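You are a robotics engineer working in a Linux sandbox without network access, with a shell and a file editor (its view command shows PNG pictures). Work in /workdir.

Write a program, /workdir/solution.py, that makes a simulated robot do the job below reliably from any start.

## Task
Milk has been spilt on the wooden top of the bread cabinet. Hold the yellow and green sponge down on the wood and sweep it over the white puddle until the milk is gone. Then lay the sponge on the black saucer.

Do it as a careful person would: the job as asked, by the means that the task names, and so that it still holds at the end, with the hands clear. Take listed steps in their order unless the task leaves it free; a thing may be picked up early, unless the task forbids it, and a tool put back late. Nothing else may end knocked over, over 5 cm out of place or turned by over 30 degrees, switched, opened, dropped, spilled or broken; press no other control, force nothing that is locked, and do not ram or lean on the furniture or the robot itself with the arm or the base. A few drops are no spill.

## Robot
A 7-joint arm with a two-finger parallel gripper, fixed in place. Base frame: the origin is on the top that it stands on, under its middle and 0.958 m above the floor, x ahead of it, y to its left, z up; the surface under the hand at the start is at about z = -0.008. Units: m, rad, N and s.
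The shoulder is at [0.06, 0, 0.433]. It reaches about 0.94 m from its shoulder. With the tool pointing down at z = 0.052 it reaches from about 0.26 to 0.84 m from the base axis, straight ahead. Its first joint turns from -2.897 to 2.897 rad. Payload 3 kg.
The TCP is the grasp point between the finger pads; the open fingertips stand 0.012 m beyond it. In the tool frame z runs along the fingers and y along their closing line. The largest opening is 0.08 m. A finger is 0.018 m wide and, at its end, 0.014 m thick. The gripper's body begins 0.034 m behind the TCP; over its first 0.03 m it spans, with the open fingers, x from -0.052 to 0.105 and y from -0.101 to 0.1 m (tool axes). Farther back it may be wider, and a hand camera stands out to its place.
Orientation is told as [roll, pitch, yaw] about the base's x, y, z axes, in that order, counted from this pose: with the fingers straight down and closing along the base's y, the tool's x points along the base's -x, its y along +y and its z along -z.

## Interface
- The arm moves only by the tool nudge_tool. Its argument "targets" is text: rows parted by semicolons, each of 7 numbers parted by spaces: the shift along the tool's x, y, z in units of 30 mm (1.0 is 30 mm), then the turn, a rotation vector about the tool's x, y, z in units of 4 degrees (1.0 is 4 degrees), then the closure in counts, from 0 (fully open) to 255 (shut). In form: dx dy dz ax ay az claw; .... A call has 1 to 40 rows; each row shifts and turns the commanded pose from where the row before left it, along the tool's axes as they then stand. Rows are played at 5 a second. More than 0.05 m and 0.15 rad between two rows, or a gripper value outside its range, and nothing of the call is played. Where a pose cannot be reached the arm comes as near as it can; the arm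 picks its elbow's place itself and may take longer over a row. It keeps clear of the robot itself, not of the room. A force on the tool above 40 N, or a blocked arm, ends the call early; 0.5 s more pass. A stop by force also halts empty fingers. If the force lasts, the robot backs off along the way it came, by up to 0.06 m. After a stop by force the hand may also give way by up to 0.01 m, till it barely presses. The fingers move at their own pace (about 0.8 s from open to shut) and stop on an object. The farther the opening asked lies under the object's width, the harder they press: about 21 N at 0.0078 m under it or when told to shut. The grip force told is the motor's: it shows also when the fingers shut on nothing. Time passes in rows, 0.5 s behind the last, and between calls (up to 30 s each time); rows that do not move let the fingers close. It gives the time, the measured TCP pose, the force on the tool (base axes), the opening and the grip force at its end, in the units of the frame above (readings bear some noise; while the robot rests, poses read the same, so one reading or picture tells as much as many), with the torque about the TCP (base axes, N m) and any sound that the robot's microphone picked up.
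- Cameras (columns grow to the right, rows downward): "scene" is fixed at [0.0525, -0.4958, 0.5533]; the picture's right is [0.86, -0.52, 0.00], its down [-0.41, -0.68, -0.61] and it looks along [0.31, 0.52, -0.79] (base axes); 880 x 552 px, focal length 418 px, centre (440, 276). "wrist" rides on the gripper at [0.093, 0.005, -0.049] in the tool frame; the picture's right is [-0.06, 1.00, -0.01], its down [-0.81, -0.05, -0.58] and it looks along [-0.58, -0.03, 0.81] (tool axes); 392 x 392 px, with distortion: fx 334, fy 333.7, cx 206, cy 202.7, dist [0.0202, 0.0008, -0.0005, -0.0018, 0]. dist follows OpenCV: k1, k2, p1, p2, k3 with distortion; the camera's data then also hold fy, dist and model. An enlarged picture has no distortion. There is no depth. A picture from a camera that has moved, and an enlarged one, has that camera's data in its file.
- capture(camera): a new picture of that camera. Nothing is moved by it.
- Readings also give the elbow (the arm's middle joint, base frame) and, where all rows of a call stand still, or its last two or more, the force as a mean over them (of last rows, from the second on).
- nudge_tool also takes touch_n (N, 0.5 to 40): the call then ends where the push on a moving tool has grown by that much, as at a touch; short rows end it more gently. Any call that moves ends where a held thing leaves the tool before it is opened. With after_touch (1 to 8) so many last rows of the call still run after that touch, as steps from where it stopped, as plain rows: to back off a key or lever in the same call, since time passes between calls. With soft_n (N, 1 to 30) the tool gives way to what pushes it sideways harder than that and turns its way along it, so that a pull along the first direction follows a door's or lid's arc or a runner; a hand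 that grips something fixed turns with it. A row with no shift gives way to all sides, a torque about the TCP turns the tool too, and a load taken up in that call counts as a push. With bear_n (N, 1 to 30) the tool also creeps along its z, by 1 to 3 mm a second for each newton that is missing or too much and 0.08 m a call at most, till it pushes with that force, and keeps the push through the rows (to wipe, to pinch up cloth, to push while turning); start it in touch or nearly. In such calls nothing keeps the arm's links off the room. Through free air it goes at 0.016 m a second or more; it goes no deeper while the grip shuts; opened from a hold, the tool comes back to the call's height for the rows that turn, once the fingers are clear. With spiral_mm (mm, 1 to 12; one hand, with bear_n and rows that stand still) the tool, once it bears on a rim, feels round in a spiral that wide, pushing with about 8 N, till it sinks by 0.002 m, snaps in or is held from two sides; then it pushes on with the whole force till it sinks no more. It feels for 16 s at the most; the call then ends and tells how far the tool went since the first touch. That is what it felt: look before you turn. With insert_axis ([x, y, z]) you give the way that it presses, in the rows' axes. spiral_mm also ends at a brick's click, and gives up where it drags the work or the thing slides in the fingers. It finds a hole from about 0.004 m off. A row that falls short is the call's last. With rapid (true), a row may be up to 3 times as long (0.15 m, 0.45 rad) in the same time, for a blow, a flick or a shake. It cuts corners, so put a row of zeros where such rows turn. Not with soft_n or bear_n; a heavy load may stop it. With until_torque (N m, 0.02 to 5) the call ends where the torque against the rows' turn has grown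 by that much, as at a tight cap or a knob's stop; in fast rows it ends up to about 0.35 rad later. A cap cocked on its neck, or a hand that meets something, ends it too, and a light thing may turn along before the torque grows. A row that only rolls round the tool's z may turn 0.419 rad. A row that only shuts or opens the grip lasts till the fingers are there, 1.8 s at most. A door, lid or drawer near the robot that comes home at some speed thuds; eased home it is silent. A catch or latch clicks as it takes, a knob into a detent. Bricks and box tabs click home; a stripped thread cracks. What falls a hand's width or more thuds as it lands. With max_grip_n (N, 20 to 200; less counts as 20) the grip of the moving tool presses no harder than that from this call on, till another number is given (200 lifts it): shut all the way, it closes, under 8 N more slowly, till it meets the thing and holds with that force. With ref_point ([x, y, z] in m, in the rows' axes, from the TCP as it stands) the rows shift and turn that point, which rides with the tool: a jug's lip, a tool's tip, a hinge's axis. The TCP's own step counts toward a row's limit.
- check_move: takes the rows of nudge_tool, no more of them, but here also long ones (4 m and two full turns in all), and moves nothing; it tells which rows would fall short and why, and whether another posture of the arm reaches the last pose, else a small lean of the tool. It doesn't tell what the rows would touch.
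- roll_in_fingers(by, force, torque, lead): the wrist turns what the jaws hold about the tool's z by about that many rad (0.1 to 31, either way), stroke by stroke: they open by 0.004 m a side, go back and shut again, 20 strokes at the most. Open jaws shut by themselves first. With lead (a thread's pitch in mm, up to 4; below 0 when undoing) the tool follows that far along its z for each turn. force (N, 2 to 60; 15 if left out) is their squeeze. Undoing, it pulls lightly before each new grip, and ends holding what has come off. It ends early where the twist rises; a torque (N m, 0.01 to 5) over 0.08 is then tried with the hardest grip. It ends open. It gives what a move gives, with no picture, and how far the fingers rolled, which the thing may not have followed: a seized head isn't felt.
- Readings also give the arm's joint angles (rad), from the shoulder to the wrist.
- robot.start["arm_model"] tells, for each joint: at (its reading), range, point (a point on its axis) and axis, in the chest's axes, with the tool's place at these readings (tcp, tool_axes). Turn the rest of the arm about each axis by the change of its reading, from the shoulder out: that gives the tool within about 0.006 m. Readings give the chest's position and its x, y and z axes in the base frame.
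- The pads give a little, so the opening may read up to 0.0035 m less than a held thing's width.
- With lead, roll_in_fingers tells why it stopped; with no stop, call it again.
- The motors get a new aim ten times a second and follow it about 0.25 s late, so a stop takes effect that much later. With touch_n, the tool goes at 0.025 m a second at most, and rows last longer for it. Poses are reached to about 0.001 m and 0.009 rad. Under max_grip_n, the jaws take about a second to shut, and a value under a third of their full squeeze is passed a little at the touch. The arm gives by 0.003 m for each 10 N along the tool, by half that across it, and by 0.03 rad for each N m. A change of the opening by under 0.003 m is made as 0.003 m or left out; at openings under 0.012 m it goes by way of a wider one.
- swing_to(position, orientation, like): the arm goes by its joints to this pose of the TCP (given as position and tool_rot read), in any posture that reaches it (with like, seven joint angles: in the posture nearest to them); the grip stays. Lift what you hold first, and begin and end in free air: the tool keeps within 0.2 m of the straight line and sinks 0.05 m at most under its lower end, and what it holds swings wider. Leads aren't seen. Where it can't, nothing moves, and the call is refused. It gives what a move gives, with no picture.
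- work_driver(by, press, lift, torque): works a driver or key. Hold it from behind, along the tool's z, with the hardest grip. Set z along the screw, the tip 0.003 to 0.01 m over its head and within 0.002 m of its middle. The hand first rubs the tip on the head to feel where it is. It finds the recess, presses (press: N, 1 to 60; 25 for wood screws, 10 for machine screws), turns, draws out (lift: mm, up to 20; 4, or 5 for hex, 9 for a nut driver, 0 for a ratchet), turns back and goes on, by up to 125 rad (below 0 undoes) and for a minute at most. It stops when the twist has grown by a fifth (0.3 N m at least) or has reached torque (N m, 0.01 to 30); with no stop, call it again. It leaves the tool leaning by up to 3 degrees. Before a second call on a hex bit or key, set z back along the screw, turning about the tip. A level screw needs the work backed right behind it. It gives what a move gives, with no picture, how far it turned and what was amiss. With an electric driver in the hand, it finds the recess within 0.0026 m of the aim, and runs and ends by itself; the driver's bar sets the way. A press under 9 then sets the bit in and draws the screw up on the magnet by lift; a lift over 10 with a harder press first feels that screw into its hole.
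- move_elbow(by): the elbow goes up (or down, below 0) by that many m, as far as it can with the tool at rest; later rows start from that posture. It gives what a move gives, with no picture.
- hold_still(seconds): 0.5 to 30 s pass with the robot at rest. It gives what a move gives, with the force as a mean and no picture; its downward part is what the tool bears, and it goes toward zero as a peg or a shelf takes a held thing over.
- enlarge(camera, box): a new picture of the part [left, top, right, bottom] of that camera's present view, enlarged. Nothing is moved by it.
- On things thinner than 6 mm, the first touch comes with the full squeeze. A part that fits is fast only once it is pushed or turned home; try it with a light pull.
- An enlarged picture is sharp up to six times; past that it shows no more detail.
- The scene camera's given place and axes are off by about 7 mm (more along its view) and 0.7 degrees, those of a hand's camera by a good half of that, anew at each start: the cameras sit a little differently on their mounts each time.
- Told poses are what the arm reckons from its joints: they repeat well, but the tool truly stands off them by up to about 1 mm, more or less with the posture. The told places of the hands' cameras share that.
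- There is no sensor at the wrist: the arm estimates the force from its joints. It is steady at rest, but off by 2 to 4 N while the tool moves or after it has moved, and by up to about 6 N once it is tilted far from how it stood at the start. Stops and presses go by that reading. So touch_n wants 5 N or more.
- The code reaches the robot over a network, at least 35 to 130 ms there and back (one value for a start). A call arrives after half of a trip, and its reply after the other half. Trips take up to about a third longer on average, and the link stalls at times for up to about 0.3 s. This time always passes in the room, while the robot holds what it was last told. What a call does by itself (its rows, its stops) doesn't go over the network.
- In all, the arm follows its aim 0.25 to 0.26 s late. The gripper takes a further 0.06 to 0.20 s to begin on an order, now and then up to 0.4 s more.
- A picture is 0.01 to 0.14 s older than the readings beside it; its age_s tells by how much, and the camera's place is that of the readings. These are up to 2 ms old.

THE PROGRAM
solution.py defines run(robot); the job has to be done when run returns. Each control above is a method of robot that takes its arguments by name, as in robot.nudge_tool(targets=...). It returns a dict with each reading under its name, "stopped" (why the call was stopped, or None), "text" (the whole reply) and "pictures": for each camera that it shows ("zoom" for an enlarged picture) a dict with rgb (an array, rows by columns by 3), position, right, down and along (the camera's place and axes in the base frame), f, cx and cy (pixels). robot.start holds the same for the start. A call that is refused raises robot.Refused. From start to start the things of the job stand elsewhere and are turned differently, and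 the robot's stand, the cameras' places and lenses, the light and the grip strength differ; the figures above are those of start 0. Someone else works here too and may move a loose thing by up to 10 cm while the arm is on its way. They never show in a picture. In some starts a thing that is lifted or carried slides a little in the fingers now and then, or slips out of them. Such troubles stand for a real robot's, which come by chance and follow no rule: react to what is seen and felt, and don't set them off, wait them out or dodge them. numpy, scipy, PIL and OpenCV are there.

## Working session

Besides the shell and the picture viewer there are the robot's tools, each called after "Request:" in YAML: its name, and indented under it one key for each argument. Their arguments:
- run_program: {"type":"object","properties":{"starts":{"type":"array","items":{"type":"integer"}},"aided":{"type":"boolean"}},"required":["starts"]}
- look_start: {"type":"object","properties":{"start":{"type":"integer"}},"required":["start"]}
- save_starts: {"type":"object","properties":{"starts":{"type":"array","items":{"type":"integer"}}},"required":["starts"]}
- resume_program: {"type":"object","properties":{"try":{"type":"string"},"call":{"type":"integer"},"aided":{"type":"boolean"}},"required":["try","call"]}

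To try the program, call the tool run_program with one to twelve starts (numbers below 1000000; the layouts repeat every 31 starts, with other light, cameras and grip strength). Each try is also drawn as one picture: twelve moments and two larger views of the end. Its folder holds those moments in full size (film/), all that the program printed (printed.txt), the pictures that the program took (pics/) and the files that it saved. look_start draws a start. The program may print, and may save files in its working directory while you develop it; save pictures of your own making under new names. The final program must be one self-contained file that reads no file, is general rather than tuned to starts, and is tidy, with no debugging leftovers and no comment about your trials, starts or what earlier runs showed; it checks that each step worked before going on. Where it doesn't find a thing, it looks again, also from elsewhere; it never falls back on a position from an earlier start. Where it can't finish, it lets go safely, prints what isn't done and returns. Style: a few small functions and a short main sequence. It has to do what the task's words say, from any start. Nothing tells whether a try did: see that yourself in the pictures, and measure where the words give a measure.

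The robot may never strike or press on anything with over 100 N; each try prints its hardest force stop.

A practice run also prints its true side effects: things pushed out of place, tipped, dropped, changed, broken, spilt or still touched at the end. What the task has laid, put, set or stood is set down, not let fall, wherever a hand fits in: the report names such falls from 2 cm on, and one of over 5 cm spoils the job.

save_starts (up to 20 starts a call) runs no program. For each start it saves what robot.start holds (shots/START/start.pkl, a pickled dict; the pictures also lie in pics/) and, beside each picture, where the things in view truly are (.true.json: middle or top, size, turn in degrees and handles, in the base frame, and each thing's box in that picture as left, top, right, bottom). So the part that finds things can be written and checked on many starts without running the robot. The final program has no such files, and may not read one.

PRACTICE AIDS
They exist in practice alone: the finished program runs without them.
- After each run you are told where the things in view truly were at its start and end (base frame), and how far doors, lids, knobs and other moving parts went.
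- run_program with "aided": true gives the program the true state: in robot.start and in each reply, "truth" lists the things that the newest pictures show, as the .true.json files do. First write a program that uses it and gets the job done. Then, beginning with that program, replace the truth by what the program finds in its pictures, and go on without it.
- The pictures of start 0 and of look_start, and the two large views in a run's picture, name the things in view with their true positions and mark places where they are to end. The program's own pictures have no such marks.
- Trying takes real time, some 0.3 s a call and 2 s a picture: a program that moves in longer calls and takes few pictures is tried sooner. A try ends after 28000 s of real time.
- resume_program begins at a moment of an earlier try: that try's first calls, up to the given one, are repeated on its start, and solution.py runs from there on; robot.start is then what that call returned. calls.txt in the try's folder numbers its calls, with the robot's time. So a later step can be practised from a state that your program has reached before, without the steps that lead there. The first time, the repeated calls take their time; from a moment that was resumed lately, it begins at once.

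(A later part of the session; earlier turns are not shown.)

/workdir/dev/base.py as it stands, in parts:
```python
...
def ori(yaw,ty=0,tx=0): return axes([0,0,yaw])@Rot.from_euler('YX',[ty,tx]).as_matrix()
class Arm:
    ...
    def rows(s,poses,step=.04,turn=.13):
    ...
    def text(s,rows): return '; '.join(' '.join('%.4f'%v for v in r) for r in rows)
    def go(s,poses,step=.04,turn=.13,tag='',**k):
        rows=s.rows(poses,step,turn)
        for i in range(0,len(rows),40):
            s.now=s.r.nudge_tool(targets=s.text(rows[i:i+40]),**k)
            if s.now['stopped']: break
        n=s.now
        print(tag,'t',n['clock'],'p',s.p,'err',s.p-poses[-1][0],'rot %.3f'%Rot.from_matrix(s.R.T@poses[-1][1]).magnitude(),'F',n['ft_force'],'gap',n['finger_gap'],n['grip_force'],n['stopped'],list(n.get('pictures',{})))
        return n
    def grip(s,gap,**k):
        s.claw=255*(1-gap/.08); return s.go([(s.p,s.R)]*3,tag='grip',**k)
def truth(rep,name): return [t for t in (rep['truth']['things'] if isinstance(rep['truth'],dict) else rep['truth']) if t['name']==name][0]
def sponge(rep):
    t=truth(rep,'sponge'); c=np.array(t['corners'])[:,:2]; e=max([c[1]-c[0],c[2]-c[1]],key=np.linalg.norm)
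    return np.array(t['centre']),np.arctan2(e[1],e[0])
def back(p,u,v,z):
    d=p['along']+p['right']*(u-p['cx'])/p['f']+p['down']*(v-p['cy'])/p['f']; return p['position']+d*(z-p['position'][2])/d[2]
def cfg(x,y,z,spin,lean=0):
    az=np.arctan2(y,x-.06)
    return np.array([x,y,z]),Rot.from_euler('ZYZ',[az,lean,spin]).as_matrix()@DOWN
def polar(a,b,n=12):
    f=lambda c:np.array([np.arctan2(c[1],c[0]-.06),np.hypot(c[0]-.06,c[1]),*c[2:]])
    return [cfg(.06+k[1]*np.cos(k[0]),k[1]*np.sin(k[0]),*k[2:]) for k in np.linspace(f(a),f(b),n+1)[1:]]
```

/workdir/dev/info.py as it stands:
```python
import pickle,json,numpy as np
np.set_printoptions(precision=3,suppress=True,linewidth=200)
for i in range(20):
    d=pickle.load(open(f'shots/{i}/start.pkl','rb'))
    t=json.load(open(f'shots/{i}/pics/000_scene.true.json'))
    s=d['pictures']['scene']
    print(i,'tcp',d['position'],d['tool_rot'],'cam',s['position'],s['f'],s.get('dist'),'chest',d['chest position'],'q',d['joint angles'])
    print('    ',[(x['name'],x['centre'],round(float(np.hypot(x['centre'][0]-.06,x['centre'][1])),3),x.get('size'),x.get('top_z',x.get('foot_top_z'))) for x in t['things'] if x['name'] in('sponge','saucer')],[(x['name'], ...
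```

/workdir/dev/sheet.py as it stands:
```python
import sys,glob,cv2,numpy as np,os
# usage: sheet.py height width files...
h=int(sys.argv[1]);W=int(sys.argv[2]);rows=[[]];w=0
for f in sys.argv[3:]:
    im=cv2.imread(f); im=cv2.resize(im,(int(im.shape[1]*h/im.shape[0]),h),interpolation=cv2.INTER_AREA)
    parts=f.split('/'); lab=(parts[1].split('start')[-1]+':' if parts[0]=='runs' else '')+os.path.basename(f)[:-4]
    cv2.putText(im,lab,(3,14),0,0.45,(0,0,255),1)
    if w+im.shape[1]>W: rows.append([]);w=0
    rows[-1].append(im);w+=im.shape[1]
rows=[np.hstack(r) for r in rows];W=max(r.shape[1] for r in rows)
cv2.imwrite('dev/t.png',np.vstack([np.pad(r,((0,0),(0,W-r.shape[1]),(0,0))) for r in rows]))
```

Request:
run_program:
  starts: [16]
  aided: true

```text
start 16: the program ran to its end; ended at 63 s after 31 calls; force stops 1, the hardest at 40 N; side effects: none; picture: runs/003_start16/film.png
truly, at the start (base frame, m): sponge middle [0.037, -0.191, 0.015]; saucer middle [0.304, -0.111, 0.009], turned 56.0 degrees
truly, at the end (base frame, m): sponge middle [0.036, -0.275, 0.015]; saucer middle [0.304, -0.111, 0.009], turned 56.0 degrees
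 2.0] gap 0.0295 0.1 None []
   q [-1.648, 0.466, -0.066, 3.023, -0.134, -0.147, -3.033]
 t 11.3 p [ 0.0369 -0.2074  0.0412] err [-0.0001 -0.0014  0.0172] rot 0.004 F [-1.3, -0.3, 4.1] gap 0.0295 0.0 stopped in row 10: the force on the tool changed by as much as was asked; the commanded pose now lies on the row's line, as far along as the tool got []
 t 14.7 p [ 0.038  -0.3066  0.0397] err [ 0.0011  0.0008 -0.0015] rot 0.009 F [0.5, -0.7, -0.2] gap 0.0295 0.1 None []
(array([ 0.036, -0.231,  0.031]), np.float64(3.0344773302375616))
 t 15.8 p [ 0.037  -0.306   0.0994] err [-0.001   0.0006 -0.0003] rot 0.006 F [-1.4, -1.0, -0.1] gap 0.0794 0.1 None []
[ 0.036 -0.231  0.031] 3.0344773302375616
   q [-1.759, 0.337, 0.072, 2.815, -0.117, 0.188, -3.026]
 t 19.2 p [ 0.0364 -0.2301  0.09  ] err [0.0004 0.0009 0.001 ] rot 0.005 F [-0.8, -1.0, 1.4] gap 0.0794 0.1 None []
   q [-2.101, 0.517, 0.555, 3.035, 0.675, -0.431, -2.124]
 t 20.5 p [ 0.0364 -0.2309  0.0595] err [0.0004 0.0001 0.0395] rot 0.002 F [0.9, 0.4, 0.1] gap 0.0794 0.0 None []
grip t 22.4 p [ 0.0363 -0.2309  0.0596] err [-0.0001  0.      0.0001] rot 0.000 F [0.8, 0.3, 0.1] gap 0.035 0.1 None []
grip t 23.6 p [ 0.0363 -0.2309  0.0596] err [0. 0. 0.] rot 0.000 F [0.8, 0.3, 0.1] gap 0.035 0.0 None []
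 t 25.7 p [ 0.0499 -0.4105  0.0336] err [ 0.0009 -0.0002 -0.0004] rot 0.002 F [-0.5, 0.6, 2.3] gap 0.035 0.0 None []
   q [-1.431, 0.688, -0.002, 2.452, 0.85, 0.003, -2.176]
 t 27.9 p [ 0.0489 -0.4104  0.0112] err [-0.0001 -0.0001  0.0122] rot 0.001 F [-0.1, 0.6, 1.3] gap 0.035 0.1 stopped in row 8: the force on the tool changed by as much as was asked; the commanded pose now lies on the row's line, as far along as the tool got []
 t 29.2 p [ 0.0487 -0.4309  0.0117] err [-0.0003  0.1594  0.0005] rot 0.001 F [-2.0, 0.9, -0.1] gap 0.035 0.0 stopped in row 4: the force on the tool passed its limit at 40 N (the readings are from after the stop); the commanded pose is now the measured one []
 t 31.6 p [ 0.1096 -0.5     0.1187] err [ 0.0006  0.0003 -0.0003] rot 0.003 F [-0.8, 0.3, -0.9] gap 0.035 0.1 None []
   q [-1.016, 0.555, -0.374, 2.316, 0.586, 0.356, -1.785]
 t 60.3 p [ 0.0482 -0.4098  0.0245] err [-0.0008  0.0005  0.0005] rot 0.001 F [-1.1, -0.4, 1.6] gap 0.035 0.1 None []
grip t 61.9 p [ 0.0483 -0.4098  0.0246] err [0.0001 0.     0.0001] rot 0.000 F [-1.1, -0.5, 1.7] gap 0.0797 0.1 None []
 t 63.3 p [ 0.0489 -0.4106  0.1188] err [-0.0001 -0.0003 -0.0002] rot 0.003 F [-1.1, 0.2, -0.3] gap 0.0797 0.0 None []
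```

Request:
save_starts:
  starts: [31,32,33,34,35,36,37,38,39,40,41,42,43,44,45,46,47,48,49,50]

```text
shots/31: start.pkl, pics/000_scene.true.json, pics/000_wrist.true.json
shots/32: start.pkl, pics/000_scene.true.json, pics/000_wrist.true.json
shots/33: start.pkl, pics/000_scene.true.json, pics/000_wrist.true.json
shots/34: start.pkl, pics/000_scene.true.json, pics/000_wrist.true.json
shots/35: start.pkl, pics/000_scene.true.json, pics/000_wrist.true.json
shots/36: start.pkl, pics/000_scene.true.json, pics/000_wrist.true.json
shots/37: start.pkl, pics/000_scene.true.json, pics/000_wrist.true.json
shots/38: start.pkl, pics/000_scene.true.json, pics/000_wrist.true.json
shots/39: start.pkl, pics/000_scene.true.json, pics/000_wrist.true.json
shots/40: start.pkl, pics/000_scene.true.json, pics/000_wrist.true.json
shots/41: start.pkl, pics/000_scene.true.json, pics/000_wrist.true.json
shots/42: start.pkl, pics/000_scene.true.json, pics/000_wrist.true.json
shots/43: start.pkl, pics/000_scene.true.json, pics/000_wrist.true.json
shots/44: start.pkl, pics/000_scene.true.json, pics/000_wrist.true.json
shots/45: start.pkl, pics/000_scene.true.json, pics/000_wrist.true.json
shots/46: start.pkl, pics/000_scene.true.json, pics/000_wrist.true.json
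shots/47: start.pkl, pics/000_scene.true.json, pics/000_wrist.true.json
shots/48: start.pkl, pics/000_scene.true.json, pics/000_wrist.true.json
shots/49: start.pkl, pics/000_scene.true.json, pics/000_wrist.true.json
shots/50: start.pkl, pics/000_scene.true.json, pics/000_wrist.true.json
```

```bash
cd /workdir; head -6 runs/003_start16/printed.txt | cut -c1-300; python3 dev/sheet.py 260 1500 $(ls runs/003_start16/pics/*.png | tail -n +3 | head -6); sed 's/range(20)/(31,32,33,47)/' dev/info.py | python3 - | cut -c1-220
```

```text
[ 0.049  -0.5003 -0.001 ]
 t 5.4 p [ 0.0401 -0.3203  0.1196] err [ 0.0001 -0.0003 -0.0004] rot 0.003 F [0.0, 0.0, 2.8] gap 0.08 0.1 None []
   q [-1.649, 0.283, -0.01, 2.902, -0.099, -0.045, -3.07]
every row is in reach
 t 8.7 p [ 0.0372 -0.206   0.069 ] err [0.0002 0.     0.    ] rot 0.005 F [-0.6, -0.5, 2.0] gap 0.0295 0.1 None []
   q [-1.648, 0.466, -0.066, 3.023, -0.134, -0.147, -3.033]
31 tcp [0.1078, -0.5422, 0.2239] [0.0, 0.0, 0.0] cam [ 0.397 -0.646  0.553] 410.9 None chest [0.0001, -0.0001, 0.4328] q [-1.48, 0.319, -0.002, 2.244, 0.002, 0.579, -1.485]
     [('sponge', [0.051, -0.249, 0.008], 0.249, None, 0.024), ('saucer', [0.265, -0.03, 0.003], 0.207, [0.144, 0.144, 0.021], [-0.008, 0.014])] [('roll basket', [0.28, -0.873, 0.027])]
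32 tcp [0.4085, 0.042, 0.2931] [0.0, -0.002, -0.004] cam [ 0.055 -0.497  0.712] 359.8 None chest [-0.0001, -0.0, 0.4333] q [0.112, -0.358, 0.01, 2.857, 0.005, 0.642, 0.12]
     [('sponge', [0.231, 0.205, 0.006], 0.267, None, 0.022), ('saucer', [0.361, 0.172, 0.001], 0.347, [0.144, 0.144, 0.021], [-0.01, 0.012])] []
33 tcp [0.4615, 0.1055, 0.214] [0.0, 0.0, -0.002] cam [0.048 0.494 0.715] 334.0 None chest [-0.0001, -0.0002, 0.4331] q [0.246, 0.065, 0.01, 2.681, -0.002, 0.396, 0.26]
     [('sponge', [0.044, 0.294, 0.009], 0.294, None, 0.025), ('saucer', [0.304, 0.137, 0.004], 0.28, [0.144, 0.144, 0.021], [-0.007, 0.015])] []
47 tcp [-0.122, -0.5362, 0.2732] [0.0, 0.0, -0.002] cam [ 0.216 -0.646  0.56 ] 428.2 None chest [-0.0002, -0.0001, 0.433] q [-1.864, 0.269, -0.033, 2.155, 0.014, 0.717, -1.906]
     [('sponge', [0.037, -0.191, 0.015], 0.192, None, 0.03), ('saucer', [0.304, -0.111, 0.009], 0.268, [0.144, 0.144, 0.021], [-0.001, 0.02])] []
```

View /workdir/dev/t.png

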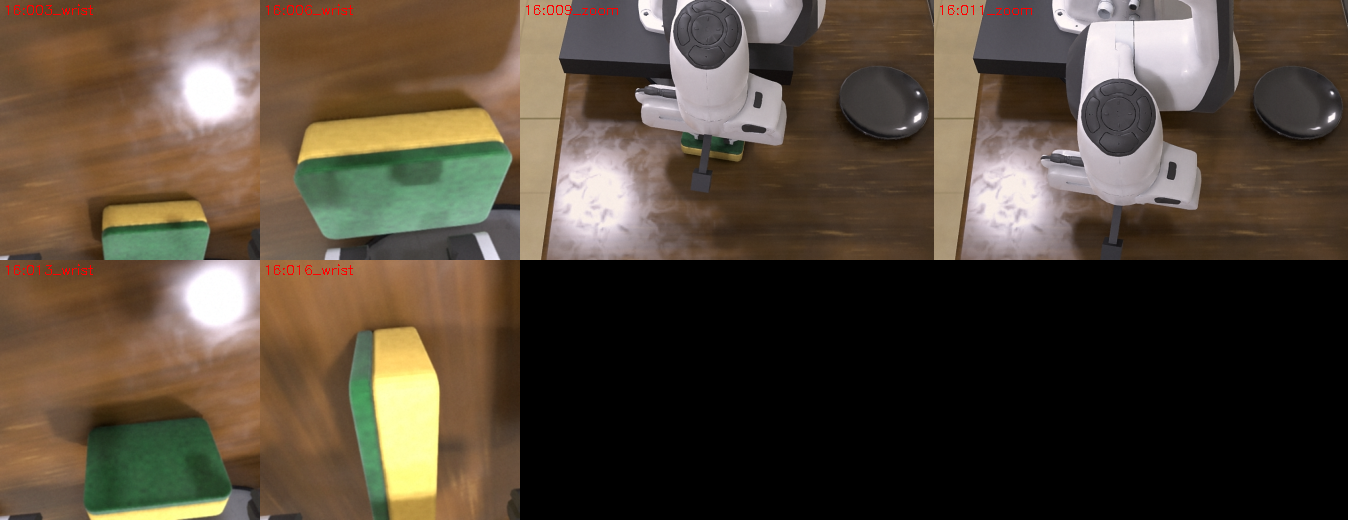

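```bash
cd /workdir; cat dev/base.py > solution.py; cat >> solution.py <<'E'
def run(robot):
    a=Arm(robot)
    c,yaw=sponge(robot.start); sa=truth(robot.start,'saucer'); z0=sa['foot_top_z'][0]
    pud=back(robot.start['pictures']['scene'],(311)/.7,(1033-772)/.7,z0)
    az=np.arctan2(a.p[1],a.p[0]-.06)
    A=[*a.p,-az,0];B=[-.1,-.42,.1,1.5,0];C=[.04,-.32,.12,3.14,0]
    q=lambda:print('   q',a.now['joint angles'])
    a.go(polar(A,B))
    for yw in (-np.pi/2,0,np.pi/2):
        n=len(a.rows([([-.15,-.3,.03],ori(yw))]))
        print(yw,n,robot.check_move(targets=a.text(a.rows([([-.15,-.3+.01*k,.03],ori(yw)) for k in range(20)])))['text'][-150:])
    a.go(polar(B,C))
    D=[c[0],c[1]+.01,z0+.06,3.14,.3]
    a.claw=255*(1-.03/.08)
    a.go(polar(C,D));q()
    p,R=cfg(*D)
    a.go([(p-[0,0,.035],R)],step=.004,touch_n=9); robot.capture(camera='wrist')
    p=a.p
    for k in (1,2,3,4):
        a.go([(p+[0,-.03*k,0],R)],step=.008); print(sponge(robot.capture(camera='wrist')))
    a.go([(a.p,Rot.from_euler('z',-.6).as_matrix()@R)],turn=.05); print(sponge(robot.capture(camera='wrist')))
    a.go([(a.p+[0,0,.06],R)]); c,yaw=sponge(robot.capture(camera='wrist')); print(c,yaw);q()
    a.claw=0
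    yaw=(yaw+np.pi/2)%np.pi-np.pi/2
    R=ori(yaw); P=lambda c,h:np.array([c[0],c[1],z0+h])
    a.go([(P(c,.09),R)])
    a.go([(P(c,.021),R)],step=.015); a.grip(.035); a.grip(.035)
    if a.now['grip_force']<2: return
    s=pud+[0,.09,0]
    a.go([(P(c,.06),R),(P(s,.06),R),(P(s,.035),R)]);q()
    a.go([(P(s,.0),R)],step=.004,touch_n=6)
    e=pud+[0,-.09,0];e[2]=a.p[2]
    a.go([(e,R)],step=.012,bear_n=6)
    a.go([(P(e,.06),R),(P(pud-.05*R[:,0],.12),R)]);q()
    for k in range(4):
        robot.capture(camera='wrist'); robot.hold_still(seconds=6)
    a.go([(P(s,.06),R),(P(s,.025),R)]); a.grip(.08)
    a.go([(P(s,.12),R)])
E
```

```text
(no output)
```

Request:
run_program:
  starts: [16]
  aided: true

```text
start 16: the program ran to its end; ended at 75 s after 39 calls; force stops 0; side effects: none; picture: runs/005_start16/film.png
truly, at the start (base frame, m): sponge middle [0.037, -0.191, 0.015]; saucer middle [0.304, -0.111, 0.009], turned 56.0 degrees
truly, at the end (base frame, m): sponge middle [0.048, -0.41, 0.015]; saucer middle [0.304, -0.111, 0.009], turned 56.0 degrees
 17.5 p [ 0.0364 -0.2409  0.0394] err [-0.0001  0.0008 -0.0002] rot 0.007 F [-0.8, 5.3, 8.2] gap 0.0295 0.0 None []
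(array([ 0.037, -0.246,  0.014]), np.float64(3.029702387418117))
 t 19.0 p [ 0.0357 -0.2723  0.0399] err [-0.0008 -0.0006  0.0003] rot 0.003 F [0.3, 7.2, 6.8] gap 0.0295 0.0 None []
(array([ 0.036, -0.278,  0.014]), np.float64(3.0309354324158977))
 t 20.6 p [ 0.0372 -0.3018  0.04  ] err [ 0.0007 -0.0001  0.0004] rot 0.001 F [0.5, 5.1, 6.5] gap 0.0295 0.1 None []
(array([ 0.037, -0.307,  0.014]), np.float64(3.0199736303284466))
 t 23.7 p [ 0.0373 -0.3039  0.0397] err [ 0.0001 -0.0021 -0.0003] rot 0.012 F [0.0, -0.6, 7.1] gap 0.0295 0.0 None []
(array([ 0.034, -0.312,  0.014]), np.float64(2.56567405397144))
 t 25.4 p [ 0.0367 -0.3035  0.0985] err [-0.0006  0.0004 -0.0012] rot 0.006 F [-1.0, 1.3, 0.6] gap 0.0295 0.1 None []
[ 0.033 -0.312  0.015] 2.538159176151531
   q [-2.063, 0.37, 0.305, 2.747, -0.356, 0.363, -2.847]
 t 29.4 p [ 0.0327 -0.3116  0.0887] err [-0.0003  0.0004 -0.0003] rot 0.008 F [-1.8, -0.2, 1.6] gap 0.0794 0.0 None []
 t 31.0 p [ 0.0337 -0.3117  0.0202] err [0.0007 0.0003 0.0002] rot 0.005 F [-0.5, 0.5, -0.1] gap 0.0794 0.0 None []
grip t 33.0 p [ 0.0337 -0.3118  0.0205] err [ 0.     -0.0001  0.0003] rot 0.001 F [-0.5, 0.5, 0.6] gap 0.0369 8.3 None []
grip t 34.3 p [ 0.0337 -0.3118  0.0205] err [0. 0. 0.] rot 0.000 F [-0.6, 0.4, 0.5] gap 0.0369 8.0 None []
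 t 35.9 p [ 0.0491 -0.4112  0.0336] err [ 0.0001 -0.0009 -0.0004] rot 0.007 F [-1.3, -1.1, 1.5] gap 0.0369 7.9 None []
   q [-1.518, 0.679, 0.023, 2.496, 0.494, -0.038, -1.398]
 t 37.7 p [ 0.0487 -0.4104  0.0192] err [-0.0003 -0.0001  0.0202] rot 0.008 F [-0.3, 1.8, 3.7] gap 0.0369 8.1 stopped in row 6: the force on the tool changed by as much as was asked; the commanded pose now lies on the row's line, as far along as the tool got []
 t 41.4 p [ 0.0484 -0.5902  0.0171] err [-0.0006  0.0001 -0.0021] rot 0.006 F [0.2, 5.5, 8.1] gap 0.0369 8.6 None []
 t 43.1 p [ 0.0899 -0.5278  0.1175] err [-0.0003  0.0009 -0.0015] rot 0.003 F [-0.6, -1.7, 0.8] gap 0.0366 8.4 None []
   q [-1.248, 0.567, -0.223, 2.243, 0.344, 0.361, -1.154]
 t 71.9 p [ 0.0489 -0.4112  0.0236] err [-0.0001 -0.0009 -0.0004] rot 0.004 F [-0.6, 0.8, 0.5] gap 0.0366 8.3 None []
grip t 73.5 p [ 0.0489 -0.4113  0.0237] err [ 0.     -0.0001  0.0001] rot 0.000 F [-0.6, 0.6, 0.6] gap 0.0797 0.0 None []
 t 74.7 p [ 0.0486 -0.4094  0.119 ] err [-0.0004  0.0009  0.    ] rot 0.004 F [0.6, -1.1, 0.3] gap 0.0797 0.1 None []
```

```bash
cd /workdir; d=$(ls -d runs/* | tail -1); head -20 $d/printed.txt | cut -c1-190; python3 dev/sheet.py 230 1400 $(ls $d/pics/*.png | tail -n +3)
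```

```text
 t 3.0 p [-0.1006 -0.42    0.1002] err [-0.0006  0.      0.0002] rot 0.005 F [1.6, -0.7, 1.1] gap 0.08 0.1 None []
-1.5707963267948966 9 2, 23, 24, 25, 26, 27, 28 (row 16: the arm would meet the robot's body; short by 0.01 m and 0.0 rad; no clear posture reaches the last pose from here)
0 4 , 18, 19, 20, 21, 22, 23 (row 11: the arm would meet the robot's body; short by 0.004 m and 0.0 rad; no clear posture reaches the last pose from here)
1.5707963267948966 16 , 30, 31, 32, 33, 34, 35 (row 28: the arm would meet the robot's body; short by 0.004 m and 0.0 rad; no clear posture reaches the last pose from here)
 t 9.1 p [ 0.0414 -0.3203  0.1189] err [ 0.0014 -0.0003 -0.0011] rot 0.003 F [-0.4, -0.6, 0.0] gap 0.08 0.1 None []
 t 12.1 p [ 0.037  -0.1814  0.0586] err [ 0.     -0.0004 -0.0004] rot 0.003 F [-0.4, -1.4, 0.9] gap 0.0295 0.1 None []
   q [-1.689, 0.513, -0.152, 2.991, -0.517, -0.068, -2.765]
 t 14.2 p [ 0.0365 -0.1817  0.0396] err [-0.0005 -0.0007  0.0156] rot 0.001 F [-1.7, 0.2, 8.6] gap 0.0295 0.2 stopped in row 7: the force on the tool changed by as much as was asked; the com
 t 15.7 p [ 0.0371 -0.2095  0.0402] err [0.0006 0.0022 0.0006] rot 0.007 F [-0.4, 4.3, 6.2] gap 0.0295 0.0 None []
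(array([ 0.037, -0.215,  0.015]), np.float64(3.0199736303284466))
 t 17.5 p [ 0.0364 -0.2409  0.0394] err [-0.0001  0.0008 -0.0002] rot 0.007 F [-0.8, 5.3, 8.2] gap 0.0295 0.0 None []
(array([ 0.037, -0.246,  0.014]), np.float64(3.029702387418117))
 t 19.0 p [ 0.0357 -0.2723  0.0399] err [-0.0008 -0.0006  0.0003] rot 0.003 F [0.3, 7.2, 6.8] gap 0.0295 0.0 None []
(array([ 0.036, -0.278,  0.014]), np.float64(3.0309354324158977))
 t 20.6 p [ 0.0372 -0.3018  0.04  ] err [ 0.0007 -0.0001  0.0004] rot 0.001 F [0.5, 5.1, 6.5] gap 0.0295 0.1 None []
(array([ 0.037, -0.307,  0.014]), np.float64(3.0199736303284466))
 t 23.7 p [ 0.0373 -0.3039  0.0397] err [ 0.0001 -0.0021 -0.0003] rot 0.012 F [0.0, -0.6, 7.1] gap 0.0295 0.0 None []
(array([ 0.034, -0.312,  0.014]), np.float64(2.56567405397144))
 t 25.4 p [ 0.0367 -0.3035  0.0985] err [-0.0006  0.0004 -0.0012] rot 0.006 F [-1.0, 1.3, 0.6] gap 0.0295 0.1 None []
[ 0.033 -0.312  0.015] 2.538159176151531
```

View /workdir/dev/t.png

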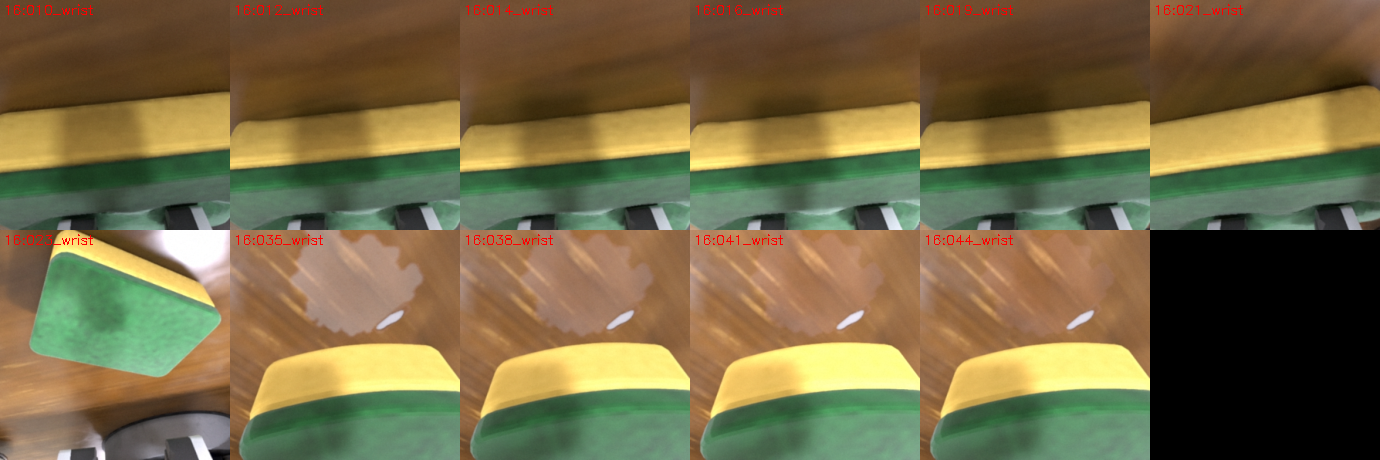

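```bash
cd /workdir; cat > dev/p0_head.py <<'E'
"""Wipe the spilt milk off the cabinet with the sponge, then lay the sponge on the saucer."""
import itertools

import cv2
import numpy as np
from scipy import ndimage, signal
from scipy.spatial import cKDTree
from scipy.spatial.transform import Rotation

# The things (m).
SPONGE_LENGTH, SPONGE_WIDTH, SPONGE_HEIGHT = 0.09, 0.06, 0.032
SAUCER_RADIUS, SAUCER_HEIGHT = 0.072, 0.021
CLUTTER_HEIGHT = 0.08

# The robot (m, rad).
SHOULDER = np.array([0.06, 0.0, 0.433])
UPPER_ARM, FOREARM = 0.3266, 0.3928
WRIST_BACK, WRIST_ASIDE = 0.207, 0.088
PLATE = np.array([[-0.2, -0.13, 0.07], [0.145, 0.21, 0.1]])
POLE = np.array([-0.16, 0.165])
FINGERTIP, OPEN = 0.012, 0.08
SPIN_RANGE = (-1.95, 3.52)
DOWN = np.diag([-1.0, 1.0, -1.0])


class Unfinished(Exception):
    """A step of the job could not be done."""


def grid(*axes):
    return np.array(list(itertools.product(*axes)), float)


def heading(angle):
    return np.stack([np.cos(angle), np.sin(angle)], -1)


def length(vectors):
    return np.linalg.norm(vectors, axis=-1)


def wrap(angle, period=2 * np.pi):
    return (angle + period / 2) % period - period / 2


def tool_pose(reading):
    return np.array(reading["position"]), Rotation.from_euler("xyz", reading["tool_rot"]).as_matrix() @ DOWN


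E
cat > dev/p1_vision.py <<'E'
# ---------------------------------------------------------------- seeing

def robot_balls(reading):
    """Balls (centre, radius) that cover the robot as it stands."""
    tcp, axes = tool_pose(reading)
    roll, elbow = reading["joint angles"][6], np.array(reading["elbow"])

    def hand(*point):
        return tcp + axes @ point

    wrist = hand(WRIST_ASIDE * np.cos(roll), -WRIST_ASIDE * np.sin(roll), -WRIST_BACK)
    links = [([0.03, 0, 0.15], SHOULDER, 0.095), (SHOULDER, elbow, 0.1), (elbow, wrist, 0.1),
             (wrist, hand(0, 0, -0.24), 0.07), (hand(0, 0, -0.24), hand(0, 0, -0.12), 0.06),
             (hand(0, -0.07, -0.06), hand(0, 0.07, -0.06), 0.043),
             (hand(0, -0.07, -0.11), hand(0, 0.07, -0.1), 0.052),
             (hand(0.03, 0, -0.1), hand(0.095, 0, -0.055), 0.028),
             (hand(0, -0.05, 0), hand(0, 0.05, 0), 0.02), ([*POLE, 0.1], [*POLE, 0.8], 0.045)]
    return [(centre, radius) for a, b, radius in links for centre in np.linspace(a, b, 10)]


class Picture:
    """A camera picture, with each pixel's ray and what the robot leaves free of it."""

    def __init__(self, camera, reading, on_hand):
        self.on_hand = on_hand
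        self.eye = np.array(camera["position"])
        self.axes = np.array([camera["right"], camera["down"], camera["along"]])
        self.lens = np.array([[camera["f"], 0, camera["cx"]],
                              [0, camera.get("fy") or camera["f"], camera["cy"]], [0, 0, 1]])
        rgb = camera["rgb"]
        if camera.get("dist") is not None:
            maps = cv2.initUndistortRectifyMap(self.lens, np.array(camera["dist"], float), None, self.lens,
                                               rgb.shape[1::-1], cv2.CV_32FC1)
            rgb = cv2.remap(rgb, *maps, cv2.INTER_LINEAR, borderMode=cv2.BORDER_REPLICATE)
        logs = np.log(cv2.GaussianBlur(rgb.astype(np.float32), (0, 0), 0.7) + 8)
        self.red, self.green, self.blue = cv2.split(logs)
        self.warmth = self.red - self.blue
        rows, columns = np.indices(rgb.shape[:2])
        rays = np.dstack([columns, rows, np.ones_like(rows)]) @ np.linalg.inv(self.lens).T @ self.axes
        self.rays = (rays / length(rays)[..., None]).astype(np.float32)
        self.free = ~self.robot_pixels(reading)
        near = self.free & (length(self.on_plane(0) - SHOULDER[:2]) < 0.7)
        brown = near & (self.warmth > 0.3) & (self.blue < np.log(95)) & (self.red > self.green - 0.05)
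        self.wood_warmth, self.wood_blue = 0.6, np.log(55)
        if brown.sum() > 200:
            self.wood_warmth, self.wood_blue = np.median(self.warmth[brown]), np.median(self.blue[brown])
        self.grey = self.warmth < 0.6 * self.wood_warmth
        self.wood = ~self.grey & (self.blue < self.wood_blue + 0.6)

    def robot_pixels(self, reading):
        with np.errstate(divide="ignore", invalid="ignore"):
            reach = (PLATE - self.eye)[:, None, None] / self.rays
        hidden = np.maximum(reach.min(0).max(-1), 0) < reach.max(0).min(-1)
        balls = robot_balls(reading)
        if self.on_hand:
            tcp, axes = tool_pose(reading)
            aside = reading["finger_gap"] / 2 + 0.012
            balls = [(tcp + axes @ point, 0.017) for point in grid([0], [-aside, aside], [-0.015, 0.004])]
            if is_holding(reading):
                balls += [(tcp + axes @ point, 0.017)
                          for point in grid([0.02, 0.036], np.linspace(-0.024, 0.024, 5), [0, 0.012])]
        for centre, radius in balls:
            offset = (centre - self.eye).astype(np.float32)
            hidden |= self.rays @ offset > np.sqrt(max(offset @ offset - radius ** 2, 0))
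        return hidden

    def on_plane(self, z, pixels=Ellipsis):
        """Where the pixels' rays meet the level z."""
        rays = self.rays[pixels]
        return self.eye[:2] + rays[..., :2] * (z - self.eye[2]) / np.minimum(rays[..., 2:], -1e-3)

    def project(self, places, z):
        seen = (np.insert(places, 2, z, axis=-1) - self.eye) @ self.axes.T @ self.lens.T
        return np.where(seen[..., 2:] > 0.01, seen[..., :2] / np.maximum(seen[..., 2:], 0.01), -9)

    def from_above(self, z, cell, *layers):
        """The level z as a map: each cell's place, whether it is in view, and the layers there."""
        ticks = np.arange(-0.85, 0.85, cell)
        places = np.dstack(np.meshgrid(ticks[ticks > -0.45], ticks)) + SHOULDER[:2]
        pixels = self.project(places, z).astype(np.float32)
        free, *maps = (cv2.remap(layer.astype(np.float32), pixels, None, cv2.INTER_LINEAR)
                       for layer in (self.free, *layers))
        return (places, free > 0.99, *maps)


def is_holding(reading):
    return reading["grip_force"] > 2.5 and 0.01 < reading["finger_gap"] < 0.07


def grow(mask, pixels):
    """The mask made wider by so many pixels, or narrower below 0."""
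    brush = cv2.getStructuringElement(cv2.MORPH_ELLIPSE, (2 * abs(pixels) + 1,) * 2)
    return (cv2.dilate if pixels > 0 else cv2.erode)(mask.astype(np.uint8), brush, borderValue=0) > 0


def blobs(mask, least):
    _, labels, stats, _ = cv2.connectedComponentsWithStats(mask.astype(np.uint8), connectivity=4)
    return (labels == i for i in np.flatnonzero(stats[:, cv2.CC_STAT_AREA] >= least) if i)


def slope(layer):
    """The layer's gradient per pixel, as complex numbers."""
    return (cv2.Sobel(layer, cv2.CV_32F, 1, 0) + 1j * cv2.Sobel(layer, cv2.CV_32F, 0, 1)) / 8


def find_sponge(picture, table):
    """(x, y, direction of the long side) of the green face, or None."""
    greenness = np.minimum(picture.green - picture.red, 1.5 * (picture.green - picture.blue))
    best, least = None, 0.022
    for level in (0.1, 0.17, 0.25, 0.35):
        for blob in blobs(grow(grow((greenness > level) & picture.free, -1), 1), 80):
            outline = cv2.convexHull(picture.on_plane(table + SPONGE_HEIGHT - 0.004, blob).astype(np.float32) * 1000)
            centre, sides, angle = cv2.minAreaRect(outline)
            misfit = np.hypot(max(sides) / 1000 - SPONGE_LENGTH, min(sides) / 1000 - SPONGE_WIDTH)
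            centre = np.array(centre) / 1000
            oblong = cv2.contourArea(outline) > 0.8 * sides[0] * sides[1]
            if misfit < least and oblong and length(centre - SHOULDER[:2]) < 0.8:
                best, least = np.array([*centre, np.radians(angle + 90 * (sides[0] < sides[1]))]), misfit
    return best


def find_saucer(picture, table, cell=0.002):
    """(x, y) of a dark, colourless disc with a round rim of the saucer's size, or None."""
    black = picture.grey & (picture.blue < picture.wood_blue + 1.0) & (picture.green - picture.red < 0.25)
    places, seen, black, wood, red, warmth = picture.from_above(
        table + SAUCER_HEIGHT, cell, black, picture.wood, picture.red, picture.warmth)
    seen = grow(seen, -2)
    ticks = np.arange(-50, 51) * cell
    spoke = ticks[None] + 1j * ticks[:, None]
    beyond = np.abs(spoke) - SAUCER_RADIUS
    disc, rim, around = beyond < -0.006, np.abs(beyond) < 0.003, np.abs(beyond - 0.016) < 0.008

    def total(layer, shape):
        return signal.fftconvolve(layer * seen, shape / np.abs(shape).sum(), "same").real

    def mean(layer, shape):
        return total(layer, shape) / np.maximum(total(1.0, np.abs(shape)), 0.4)

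    edges = slope(red) ** 2 + slope(warmth) ** 2
    roundness = mean(edges / (np.abs(edges) + 0.03 ** 2), rim * np.exp(-2j * np.angle(spoke)))
    score = roundness * mean(black, disc) ** 2 * np.minimum(2.5 * mean(wood, around), 1)
    score[length(places - SHOULDER[:2]) > 0.8] = 0
    best = np.unravel_index(score.argmax(), score.shape)
    DBG['saucer'] = (score[best], places[best], roundness[best], mean(black, disc)[best], mean(wood, around)[best], total(1.0, rim)[best])  #DBG
    return places[best] if score[best] > 0.3 else None


def find_puddle(picture, table):
    """Points of an even, pale, sharply edged patch on the wood, or None. Glare has no such edge."""
    steep = np.abs(slope(picture.blue))
    edged = grow(steep > 0.07, 4)
    even = picture.free & picture.grey & (picture.blue > picture.wood_blue + 0.55) & (steep < 0.035)
    best, most = None, 0.75
    for blob in blobs(grow(grow(even, -1), 1), 60):
        whole = grow(blob, 3)
        points = picture.on_plane(table, whole)
        sides = cv2.minAreaRect(points.astype(np.float32))[1]
        if min(sides) < 0.05 or max(sides) > 0.19 or length(points.mean(0) - SHOULDER[:2]) > 0.78:
            continue
        border, around = whole & ~grow(blob, 2), grow(blob, 9) & ~grow(blob, 5)
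        score = (edged & grow(picture.free, -2))[border].mean()
        on_wood = (picture.warmth[around] > np.median(picture.warmth[blob]) + 0.2).mean()
        DBG.setdefault('puddle', []).append((points.mean(0), score, on_wood, picture.blue[blob].std()))  #DBG
        if score > most and on_wood > 0.5 and picture.blue[blob].std() < 0.09:
            best, most = points[::len(points) // 1500 + 1], score
    return best


def find_far_edge(picture, table, cell=0.004):
    """Points of the straight edge, well away from the robot, where the wood ends before a pale wall."""
    pale = picture.grey & (picture.blue > picture.wood_blue + 0.25)
    places, seen, wood, pale = picture.from_above(table, cell, picture.wood, pale)
    wood = grow(grow((wood > 0.5) & seen, -3), 3)
    pale = (pale > 0.5) & seen
    cells = np.argwhere(wood & ~grow(wood, -1) & grow(seen, -2))
    points = places[tuple(cells.T)]
    best, most = np.empty((0, 2)), 0.1 / cell
    for normal in heading(np.radians(np.arange(0, 360, 1.5))):
        def at(layer, offset):
            return ndimage.map_coordinates(layer, (cells + normal[::-1] * offset / cell).T, order=0)

        out = points @ normal
        fitting = at(wood, -0.03) & at(pale, 0.06) & ~at(wood, 0.03) & ~at(wood, 0.15) & (out > 0.3) & (out < 0.75)
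        if fitting.sum() > most:
            votes = (np.abs(out[fitting, None] - out[fitting]) < 0.006).sum(1)
            distance = out[fitting][votes.argmax()]
            line = points[fitting & (np.abs(out - distance) < 0.006)]
            behind = places[wood][places[wood] @ normal > distance + 0.02]
            score = len(line) - (length(behind - line.mean(0)) < 0.3).sum() / 20
            if score > most:
                best, most = line, score
    return best


E
cat > dev/tv.py <<'E'
import pickle,json,time,sys
DBG={}
exec(open('dev/p0_head.py').read()+open('dev/p1_vision.py').read())
np.set_printoptions(precision=3,suppress=True,linewidth=200)
def line(p):
    if not len(p): return '-'
    c=p.mean(0);n=np.linalg.svd(p-c,full_matrices=False)[2][1];n*=np.sign(n@c);return '%4.0f/%.3f/%d'%(np.degrees(np.arctan2(n[1],n[0])),n@c,len(p))
for j in range(20):
  for i in (j,j+31):
    d=pickle.load(open(f'shots/{i}/start.pkl','rb')); T={t['name']:t for t in json.load(open(f'shots/{i}/pics/000_scene.true.json'))['things']}
    s='%2d'%i
    for cam in('scene','wrist'):
        DBG.clear();t=time.time();p=Picture(d['pictures'][cam],d,cam=='wrist')
        sp=find_sponge(p,0);sa=find_saucer(p,0);pu=find_puddle(p,0);w=find_far_edge(p,0)
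        e=lambda v,n:' - ' if v is None else '%3.0f'%(1000*length(v[:2]-T[n]['centre'][:2]))
        s+=' | sp%s sa%s(%.2f) pu %-12s %s w %-15s'%(e(sp,'sponge'),e(DBG['saucer'][1],'saucer'),DBG['saucer'][0],'-' if pu is None else '%.2f,%.2f'%tuple(pu.mean(0)),len(DBG.get('puddle',[])),line(w))
    print(s)
print(time.time()-t)
E
time python3 dev/tv.py
```

```text
 0 | sp  7 sa  4(0.86) pu 0.13,-0.44   3 w    6/0.464/246  | sp -  sa541(0.07) pu -            0 w    6/0.458/108 
31 | sp 15 sa 13(0.57) pu -            5 w    6/0.450/224  | sp -  sa584(0.11) pu 0.12,-0.45   1 w    6/0.435/83  
 1 | sp 13 sa 11(0.79) pu 0.13,-0.25   6 w    6/0.483/209  | sp -  sa 12(0.21) pu -            0 w    6/0.472/88  
32 | sp  4 sa  4(0.77) pu 0.12,-0.24   1 w    6/0.477/237  | sp -  sa  8(0.80) pu -            0 w    5/0.471/80  
 2 | sp 10 sa1052(0.11) pu -            1 w -               | sp -  sa 19(0.30) pu -            0 w   39/0.472/77  
33 | sp  5 sa  7(0.83) pu -            6 w   39/0.487/46   | sp -  sa389(0.10) pu -            0 w   40/0.481/78  
 3 | sp  3 sa  6(0.83) pu 0.40,0.33    5 w  137/0.313/108  | sp -  sa 11(0.11) pu 0.39,0.32    1 w -              
34 | sp 13 sa 12(0.82) pu 0.39,0.33    4 w  -44/0.301/111  | sp -  sa553(0.23) pu -            1 w -              
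 4 | sp  9 sa  5(0.87) pu 0.49,0.09    1 w   91/0.463/243  | sp -  sa  5(0.77) pu -            2 w   91/0.466/107 
35 | sp 17 sa 26(0.80) pu 0.50,0.07    2 w  -89/0.309/182  | sp -  sa  6(0.23) pu -            0 w   91/0.464/137 
 5 | sp 16 sa 19(0.87) pu 0.43,0.38    4 w  140/0.309/94   | sp -  sa345(0.07) pu 0.41,0.36    1 w -              
36 | sp  3 sa  2(0.89) pu 0.42,0.36    4 w  139/0.311/46   | sp -  sa363(0.06) pu 0.41,0.36    1 w -              
 6 | sp 13 sa 16(0.92) pu 0.40,-0.32   2 w   42/0.473/173  | sp -  sa272(0.02) pu -            0 w   42/0.471/79  
37 | sp  7 sa  4(0.91) pu 0.39,-0.31   1 w   42/0.477/187  | sp -  sa  6(0.90) pu -            0 w   41/0.465/77  
 7 | sp 19 sa 36(0.80) pu 0.49,0.10    1 w   97/0.411/179  | sp -  sa 16(0.41) pu -            1 w   96/0.453/52  
38 | sp 11 sa 32(0.77) pu 0.48,0.11    3 w   97/0.418/140  | sp -  sa 13(0.56) pu -            3 w   97/0.457/67  
 8 | sp 13 sa 26(0.80) pu 0.43,0.09    1 w   91/0.452/111  | sp -  sa671(0.11) pu -            1 w -              
39 | sp 10 sa 21(0.81) pu 0.44,0.09    1 w   91/0.461/205  | sp -  sa572(0.09) pu 0.65,0.12    1 w -              
 9 | sp  8 sa 13(0.85) pu 0.43,-0.26   1 w   50/0.454/181  | sp -  sa 16(0.33) pu 0.43,-0.25   3 w -              
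40 | sp -  sa  8(0.93) pu 0.43,-0.25   1 w   49/0.474/111  | sp -  sa 18(0.11) pu 0.43,-0.25   3 w -              
10 | sp  6 sa  4(0.84) pu 0.49,-0.25   2 w   51/0.496/159  | sp -  sa559(0.16) pu -            0 w   51/0.490/100 
41 | sp  3 sa  6(0.87) pu 0.48,-0.25   1 w   51/0.488/83   | sp -  sa734(0.14) pu 0.49,-0.26   3 w -              
11 | sp 24 sa 19(0.84) pu 0.48,0.04    5 w   83/0.486/84   | sp -  sa600(0.10) pu 0.49,0.03    1 w -              
42 | sp 18 sa 14(0.82) pu 0.48,0.03    1 w   86/0.451/130  | sp -  sa 11(0.32) pu 0.49,0.03    2 w -              
12 | sp  8 sa  8(0.88) pu 0.34,-0.26   2 w   43/0.448/107  | sp -  sa332(0.43) pu 0.34,-0.27   3 w -              
43 | sp 10 sa 19(0.87) pu -            2 w   43/0.435/139  | sp -  sa  4(0.92) pu -            0 w   42/0.464/89  
13 | sp  3 sa 16(0.77) pu 0.47,0.05    1 w  -89/0.304/92   | sp  4 sa488(0.01) pu -            1 w -              
44 | sp  6 sa  4(0.76) pu 0.48,0.07    4 w   87/0.480/155  | sp -  sa502(0.27) pu -            2 w -              
14 | sp 19 sa 16(0.89) pu 0.44,0.12    1 w   90/0.505/143  | sp -  sa  6(0.86) pu 0.45,0.13    1 w   91/0.478/57  
45 | sp  7 sa 13(0.87) pu 0.45,0.11    2 w   89/0.493/85   | sp -  sa510(0.08) pu -            0 w -              
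15 | sp -  sa  9(0.90) pu 0.42,0.06    2 w   87/0.466/199  | sp -  sa  1(0.90) pu -            0 w   85/0.478/140 
46 | sp -  sa 21(0.87) pu 0.44,0.06    1 w   85/0.467/210  | sp  7 sa  9(0.76) pu -            1 w   85/0.467/142 
16 | sp 15 sa 29(0.86) pu 0.05,-0.50   4 w    4/0.387/86   | sp -  sa220(0.10) pu -            0 w    4/0.405/107 
47 | sp 12 sa 26(0.68) pu 0.06,-0.50   2 w    5/0.403/125  | sp -  sa779(0.10) pu 0.06,-0.50   1 w -              
17 | sp  3 sa 17(0.73) pu 0.31,-0.28   4 w   43/0.413/179  | sp -  sa698(0.11) pu -            0 w   43/0.427/87  
48 | sp 12 sa 17(0.67) pu -            1 w   44/0.442/82   | sp -  sa682(0.20) pu 0.31,-0.27   2 w -125/0.305/38  
18 | sp 16 sa 19(0.87) pu 0.48,0.05    1 w   87/0.444/187  | sp -  sa563(0.06) pu -            1 w -              
49 | sp 19 sa 22(0.85) pu 0.45,0.07    2 w   88/0.458/111  | sp  4 sa  0(0.86) pu -            0 w   87/0.470/146 
19 | sp  6 sa  8(0.88) pu 0.06,-0.54   3 w    3/0.419/209  | sp -  sa 15(0.85) pu 0.06,-0.54   1 w    4/0.389/95  
50 | sp  6 sa  6(0.85) pu 0.05,-0.54   4 w    3/0.406/188  | sp  7 sa326(0.11) pu 0.05,-0.54   1 w -              
0.22907590866088867
real	0m30.919s
user	0m30.971s
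sys	0m0.868s
```

```bash
cd /workdir; cat > dev/tv2.py <<'E'
exec(open('dev/tv.py').read().split('for j in')[0])
fs=[]
for i,cam in ((31,'scene'),(43,'scene'),(48,'scene'),(33,'scene'),(39,'wrist'),(12,'wrist'),(48,'wrist')):
    d=pickle.load(open(f'shots/{i}/start.pkl','rb'));DBG.clear();p=Picture(d['pictures'][cam],d,cam=='wrist');find_puddle(p,0);find_saucer(p,0)
    im=d['pictures'][cam]['rgb'][:,:,::-1].copy();im[grow(p.free,1)&~p.free]=(0,0,255);cv2.imwrite(f'/tmp/{i}{cam}.png',im);fs.append(f'/tmp/{i}{cam}.png')
    if cam=='wrist':print(i,[np.hstack(x) for x in DBG['puddle']],np.hstack(DBG['saucer']))
import os;os.system('python3 dev/sheet.py 300 1450 '+' '.join(fs))
for i,cam in ((0,'scene'),(3,'scene'),(7,'scene'),(16,'scene'),(33,'scene'),(34,'scene'),(35,'scene'),(13,'scene'),(48,'wrist'),(0,'wrist'),(4,'wrist'),(15,'wrist'),(16,'wrist'),(19,'wrist')):
    d=pickle.load(open(f'shots/{i}/start.pkl','rb'));p=Picture(d['pictures'][cam],d,cam=='wrist');w=find_far_edge(p,0)
    c=w.mean(0);n=np.linalg.svd(w-c,full_matrices=False)[2][1];n*=np.sign(n@c)
    pr=[np.nanmedian(ndimage.map_coordinates(p.green,p.project(w+n*o,0)[:,::-1].T,order=1,cval=np.nan)) for o in(-.02,0,.005,.01,.015,.02,.03,.04,.06,.08,.12)]
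    print(i,cam,np.exp(pr).round(),'eye %.2f'%(n@c-p.eye[:2]@n))
E
python3 dev/tv2.py
```

```text
39 [array([0.649, 0.121, 0.988, 0.874, 0.056])] [0.087 0.642 0.032 0.387 0.516 0.337 0.428]
12 [array([ 0.338, -0.463,  0.334,  0.706,  0.224]), array([ 0.34 , -0.266,  1.   ,  1.   ,  0.015]), array([ 0.774, -0.1  ,  0.403,  0.384,  0.103])] [ 0.431  0.756 -0.094  0.431  1.     0.474  0.364]
48 [array([ 0.193, -0.598,  0.608,  0.261,  0.108]), array([ 0.306, -0.267,  0.961,  1.   ,  0.014])] [ 0.2    0.09  -0.516  0.367  0.739  0.423  0.541]
0 scene [ 70.  71.  89.  88.  93. 103. 126. 138. 153. 156. 152.] eye 0.46
3 scene [ 64.  72.  84.  93. 101. 106. 110. 117. 128. 134. 138.] eye 0.94
7 scene [ 74.  80.  93. 109. 122. 130. 135. 142. 154. 160. 164.] eye 1.10
16 scene [ 65.  59.  61.  68.  75.  81. 101. 109. 104.  94.  93.] eye 0.39
33 scene [ 75.  62.  72.  51.  53.  61. 120. 158. 169. 169. 168.] eye 0.14
34 scene [ 97. 111. 204. 197. 205. 206. 205. 205. 205. 204. 203.] eye 0.36
35 scene [ 67.  70.  85.  88.  90.  93.  95.  56. 125.  68. 125.] eye -0.34
13 scene [ 70.  73.  84.  87.  86.  93.  64.  80. 109. 165. 193.] eye -0.20
48 wrist [102. 107. 122. 125. 127. 155. 171. 182. 206. 198. 189.] eye -0.01
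0 wrist [ 77.  73.  75.  78.  88.  98. 129. 150. 165. 164. 169.] eye 0.18
4 wrist [ 82.  74.  65.  53.  78.  92. 124. 145. 154. 156. 159.] eye 0.11
15 wrist [ 64.  60.  55.  48.  52.  62. 101. 128. 125. 134. 141.] eye 0.08
16 wrist [ 85.  81.  99.  98. 103. 110. 130. 144. 152. 153. 157.] eye 0.26
19 wrist [107. 110. 123. 129. 136. 145. 164. 174. 187. 192. 193.] eye 0.45
```

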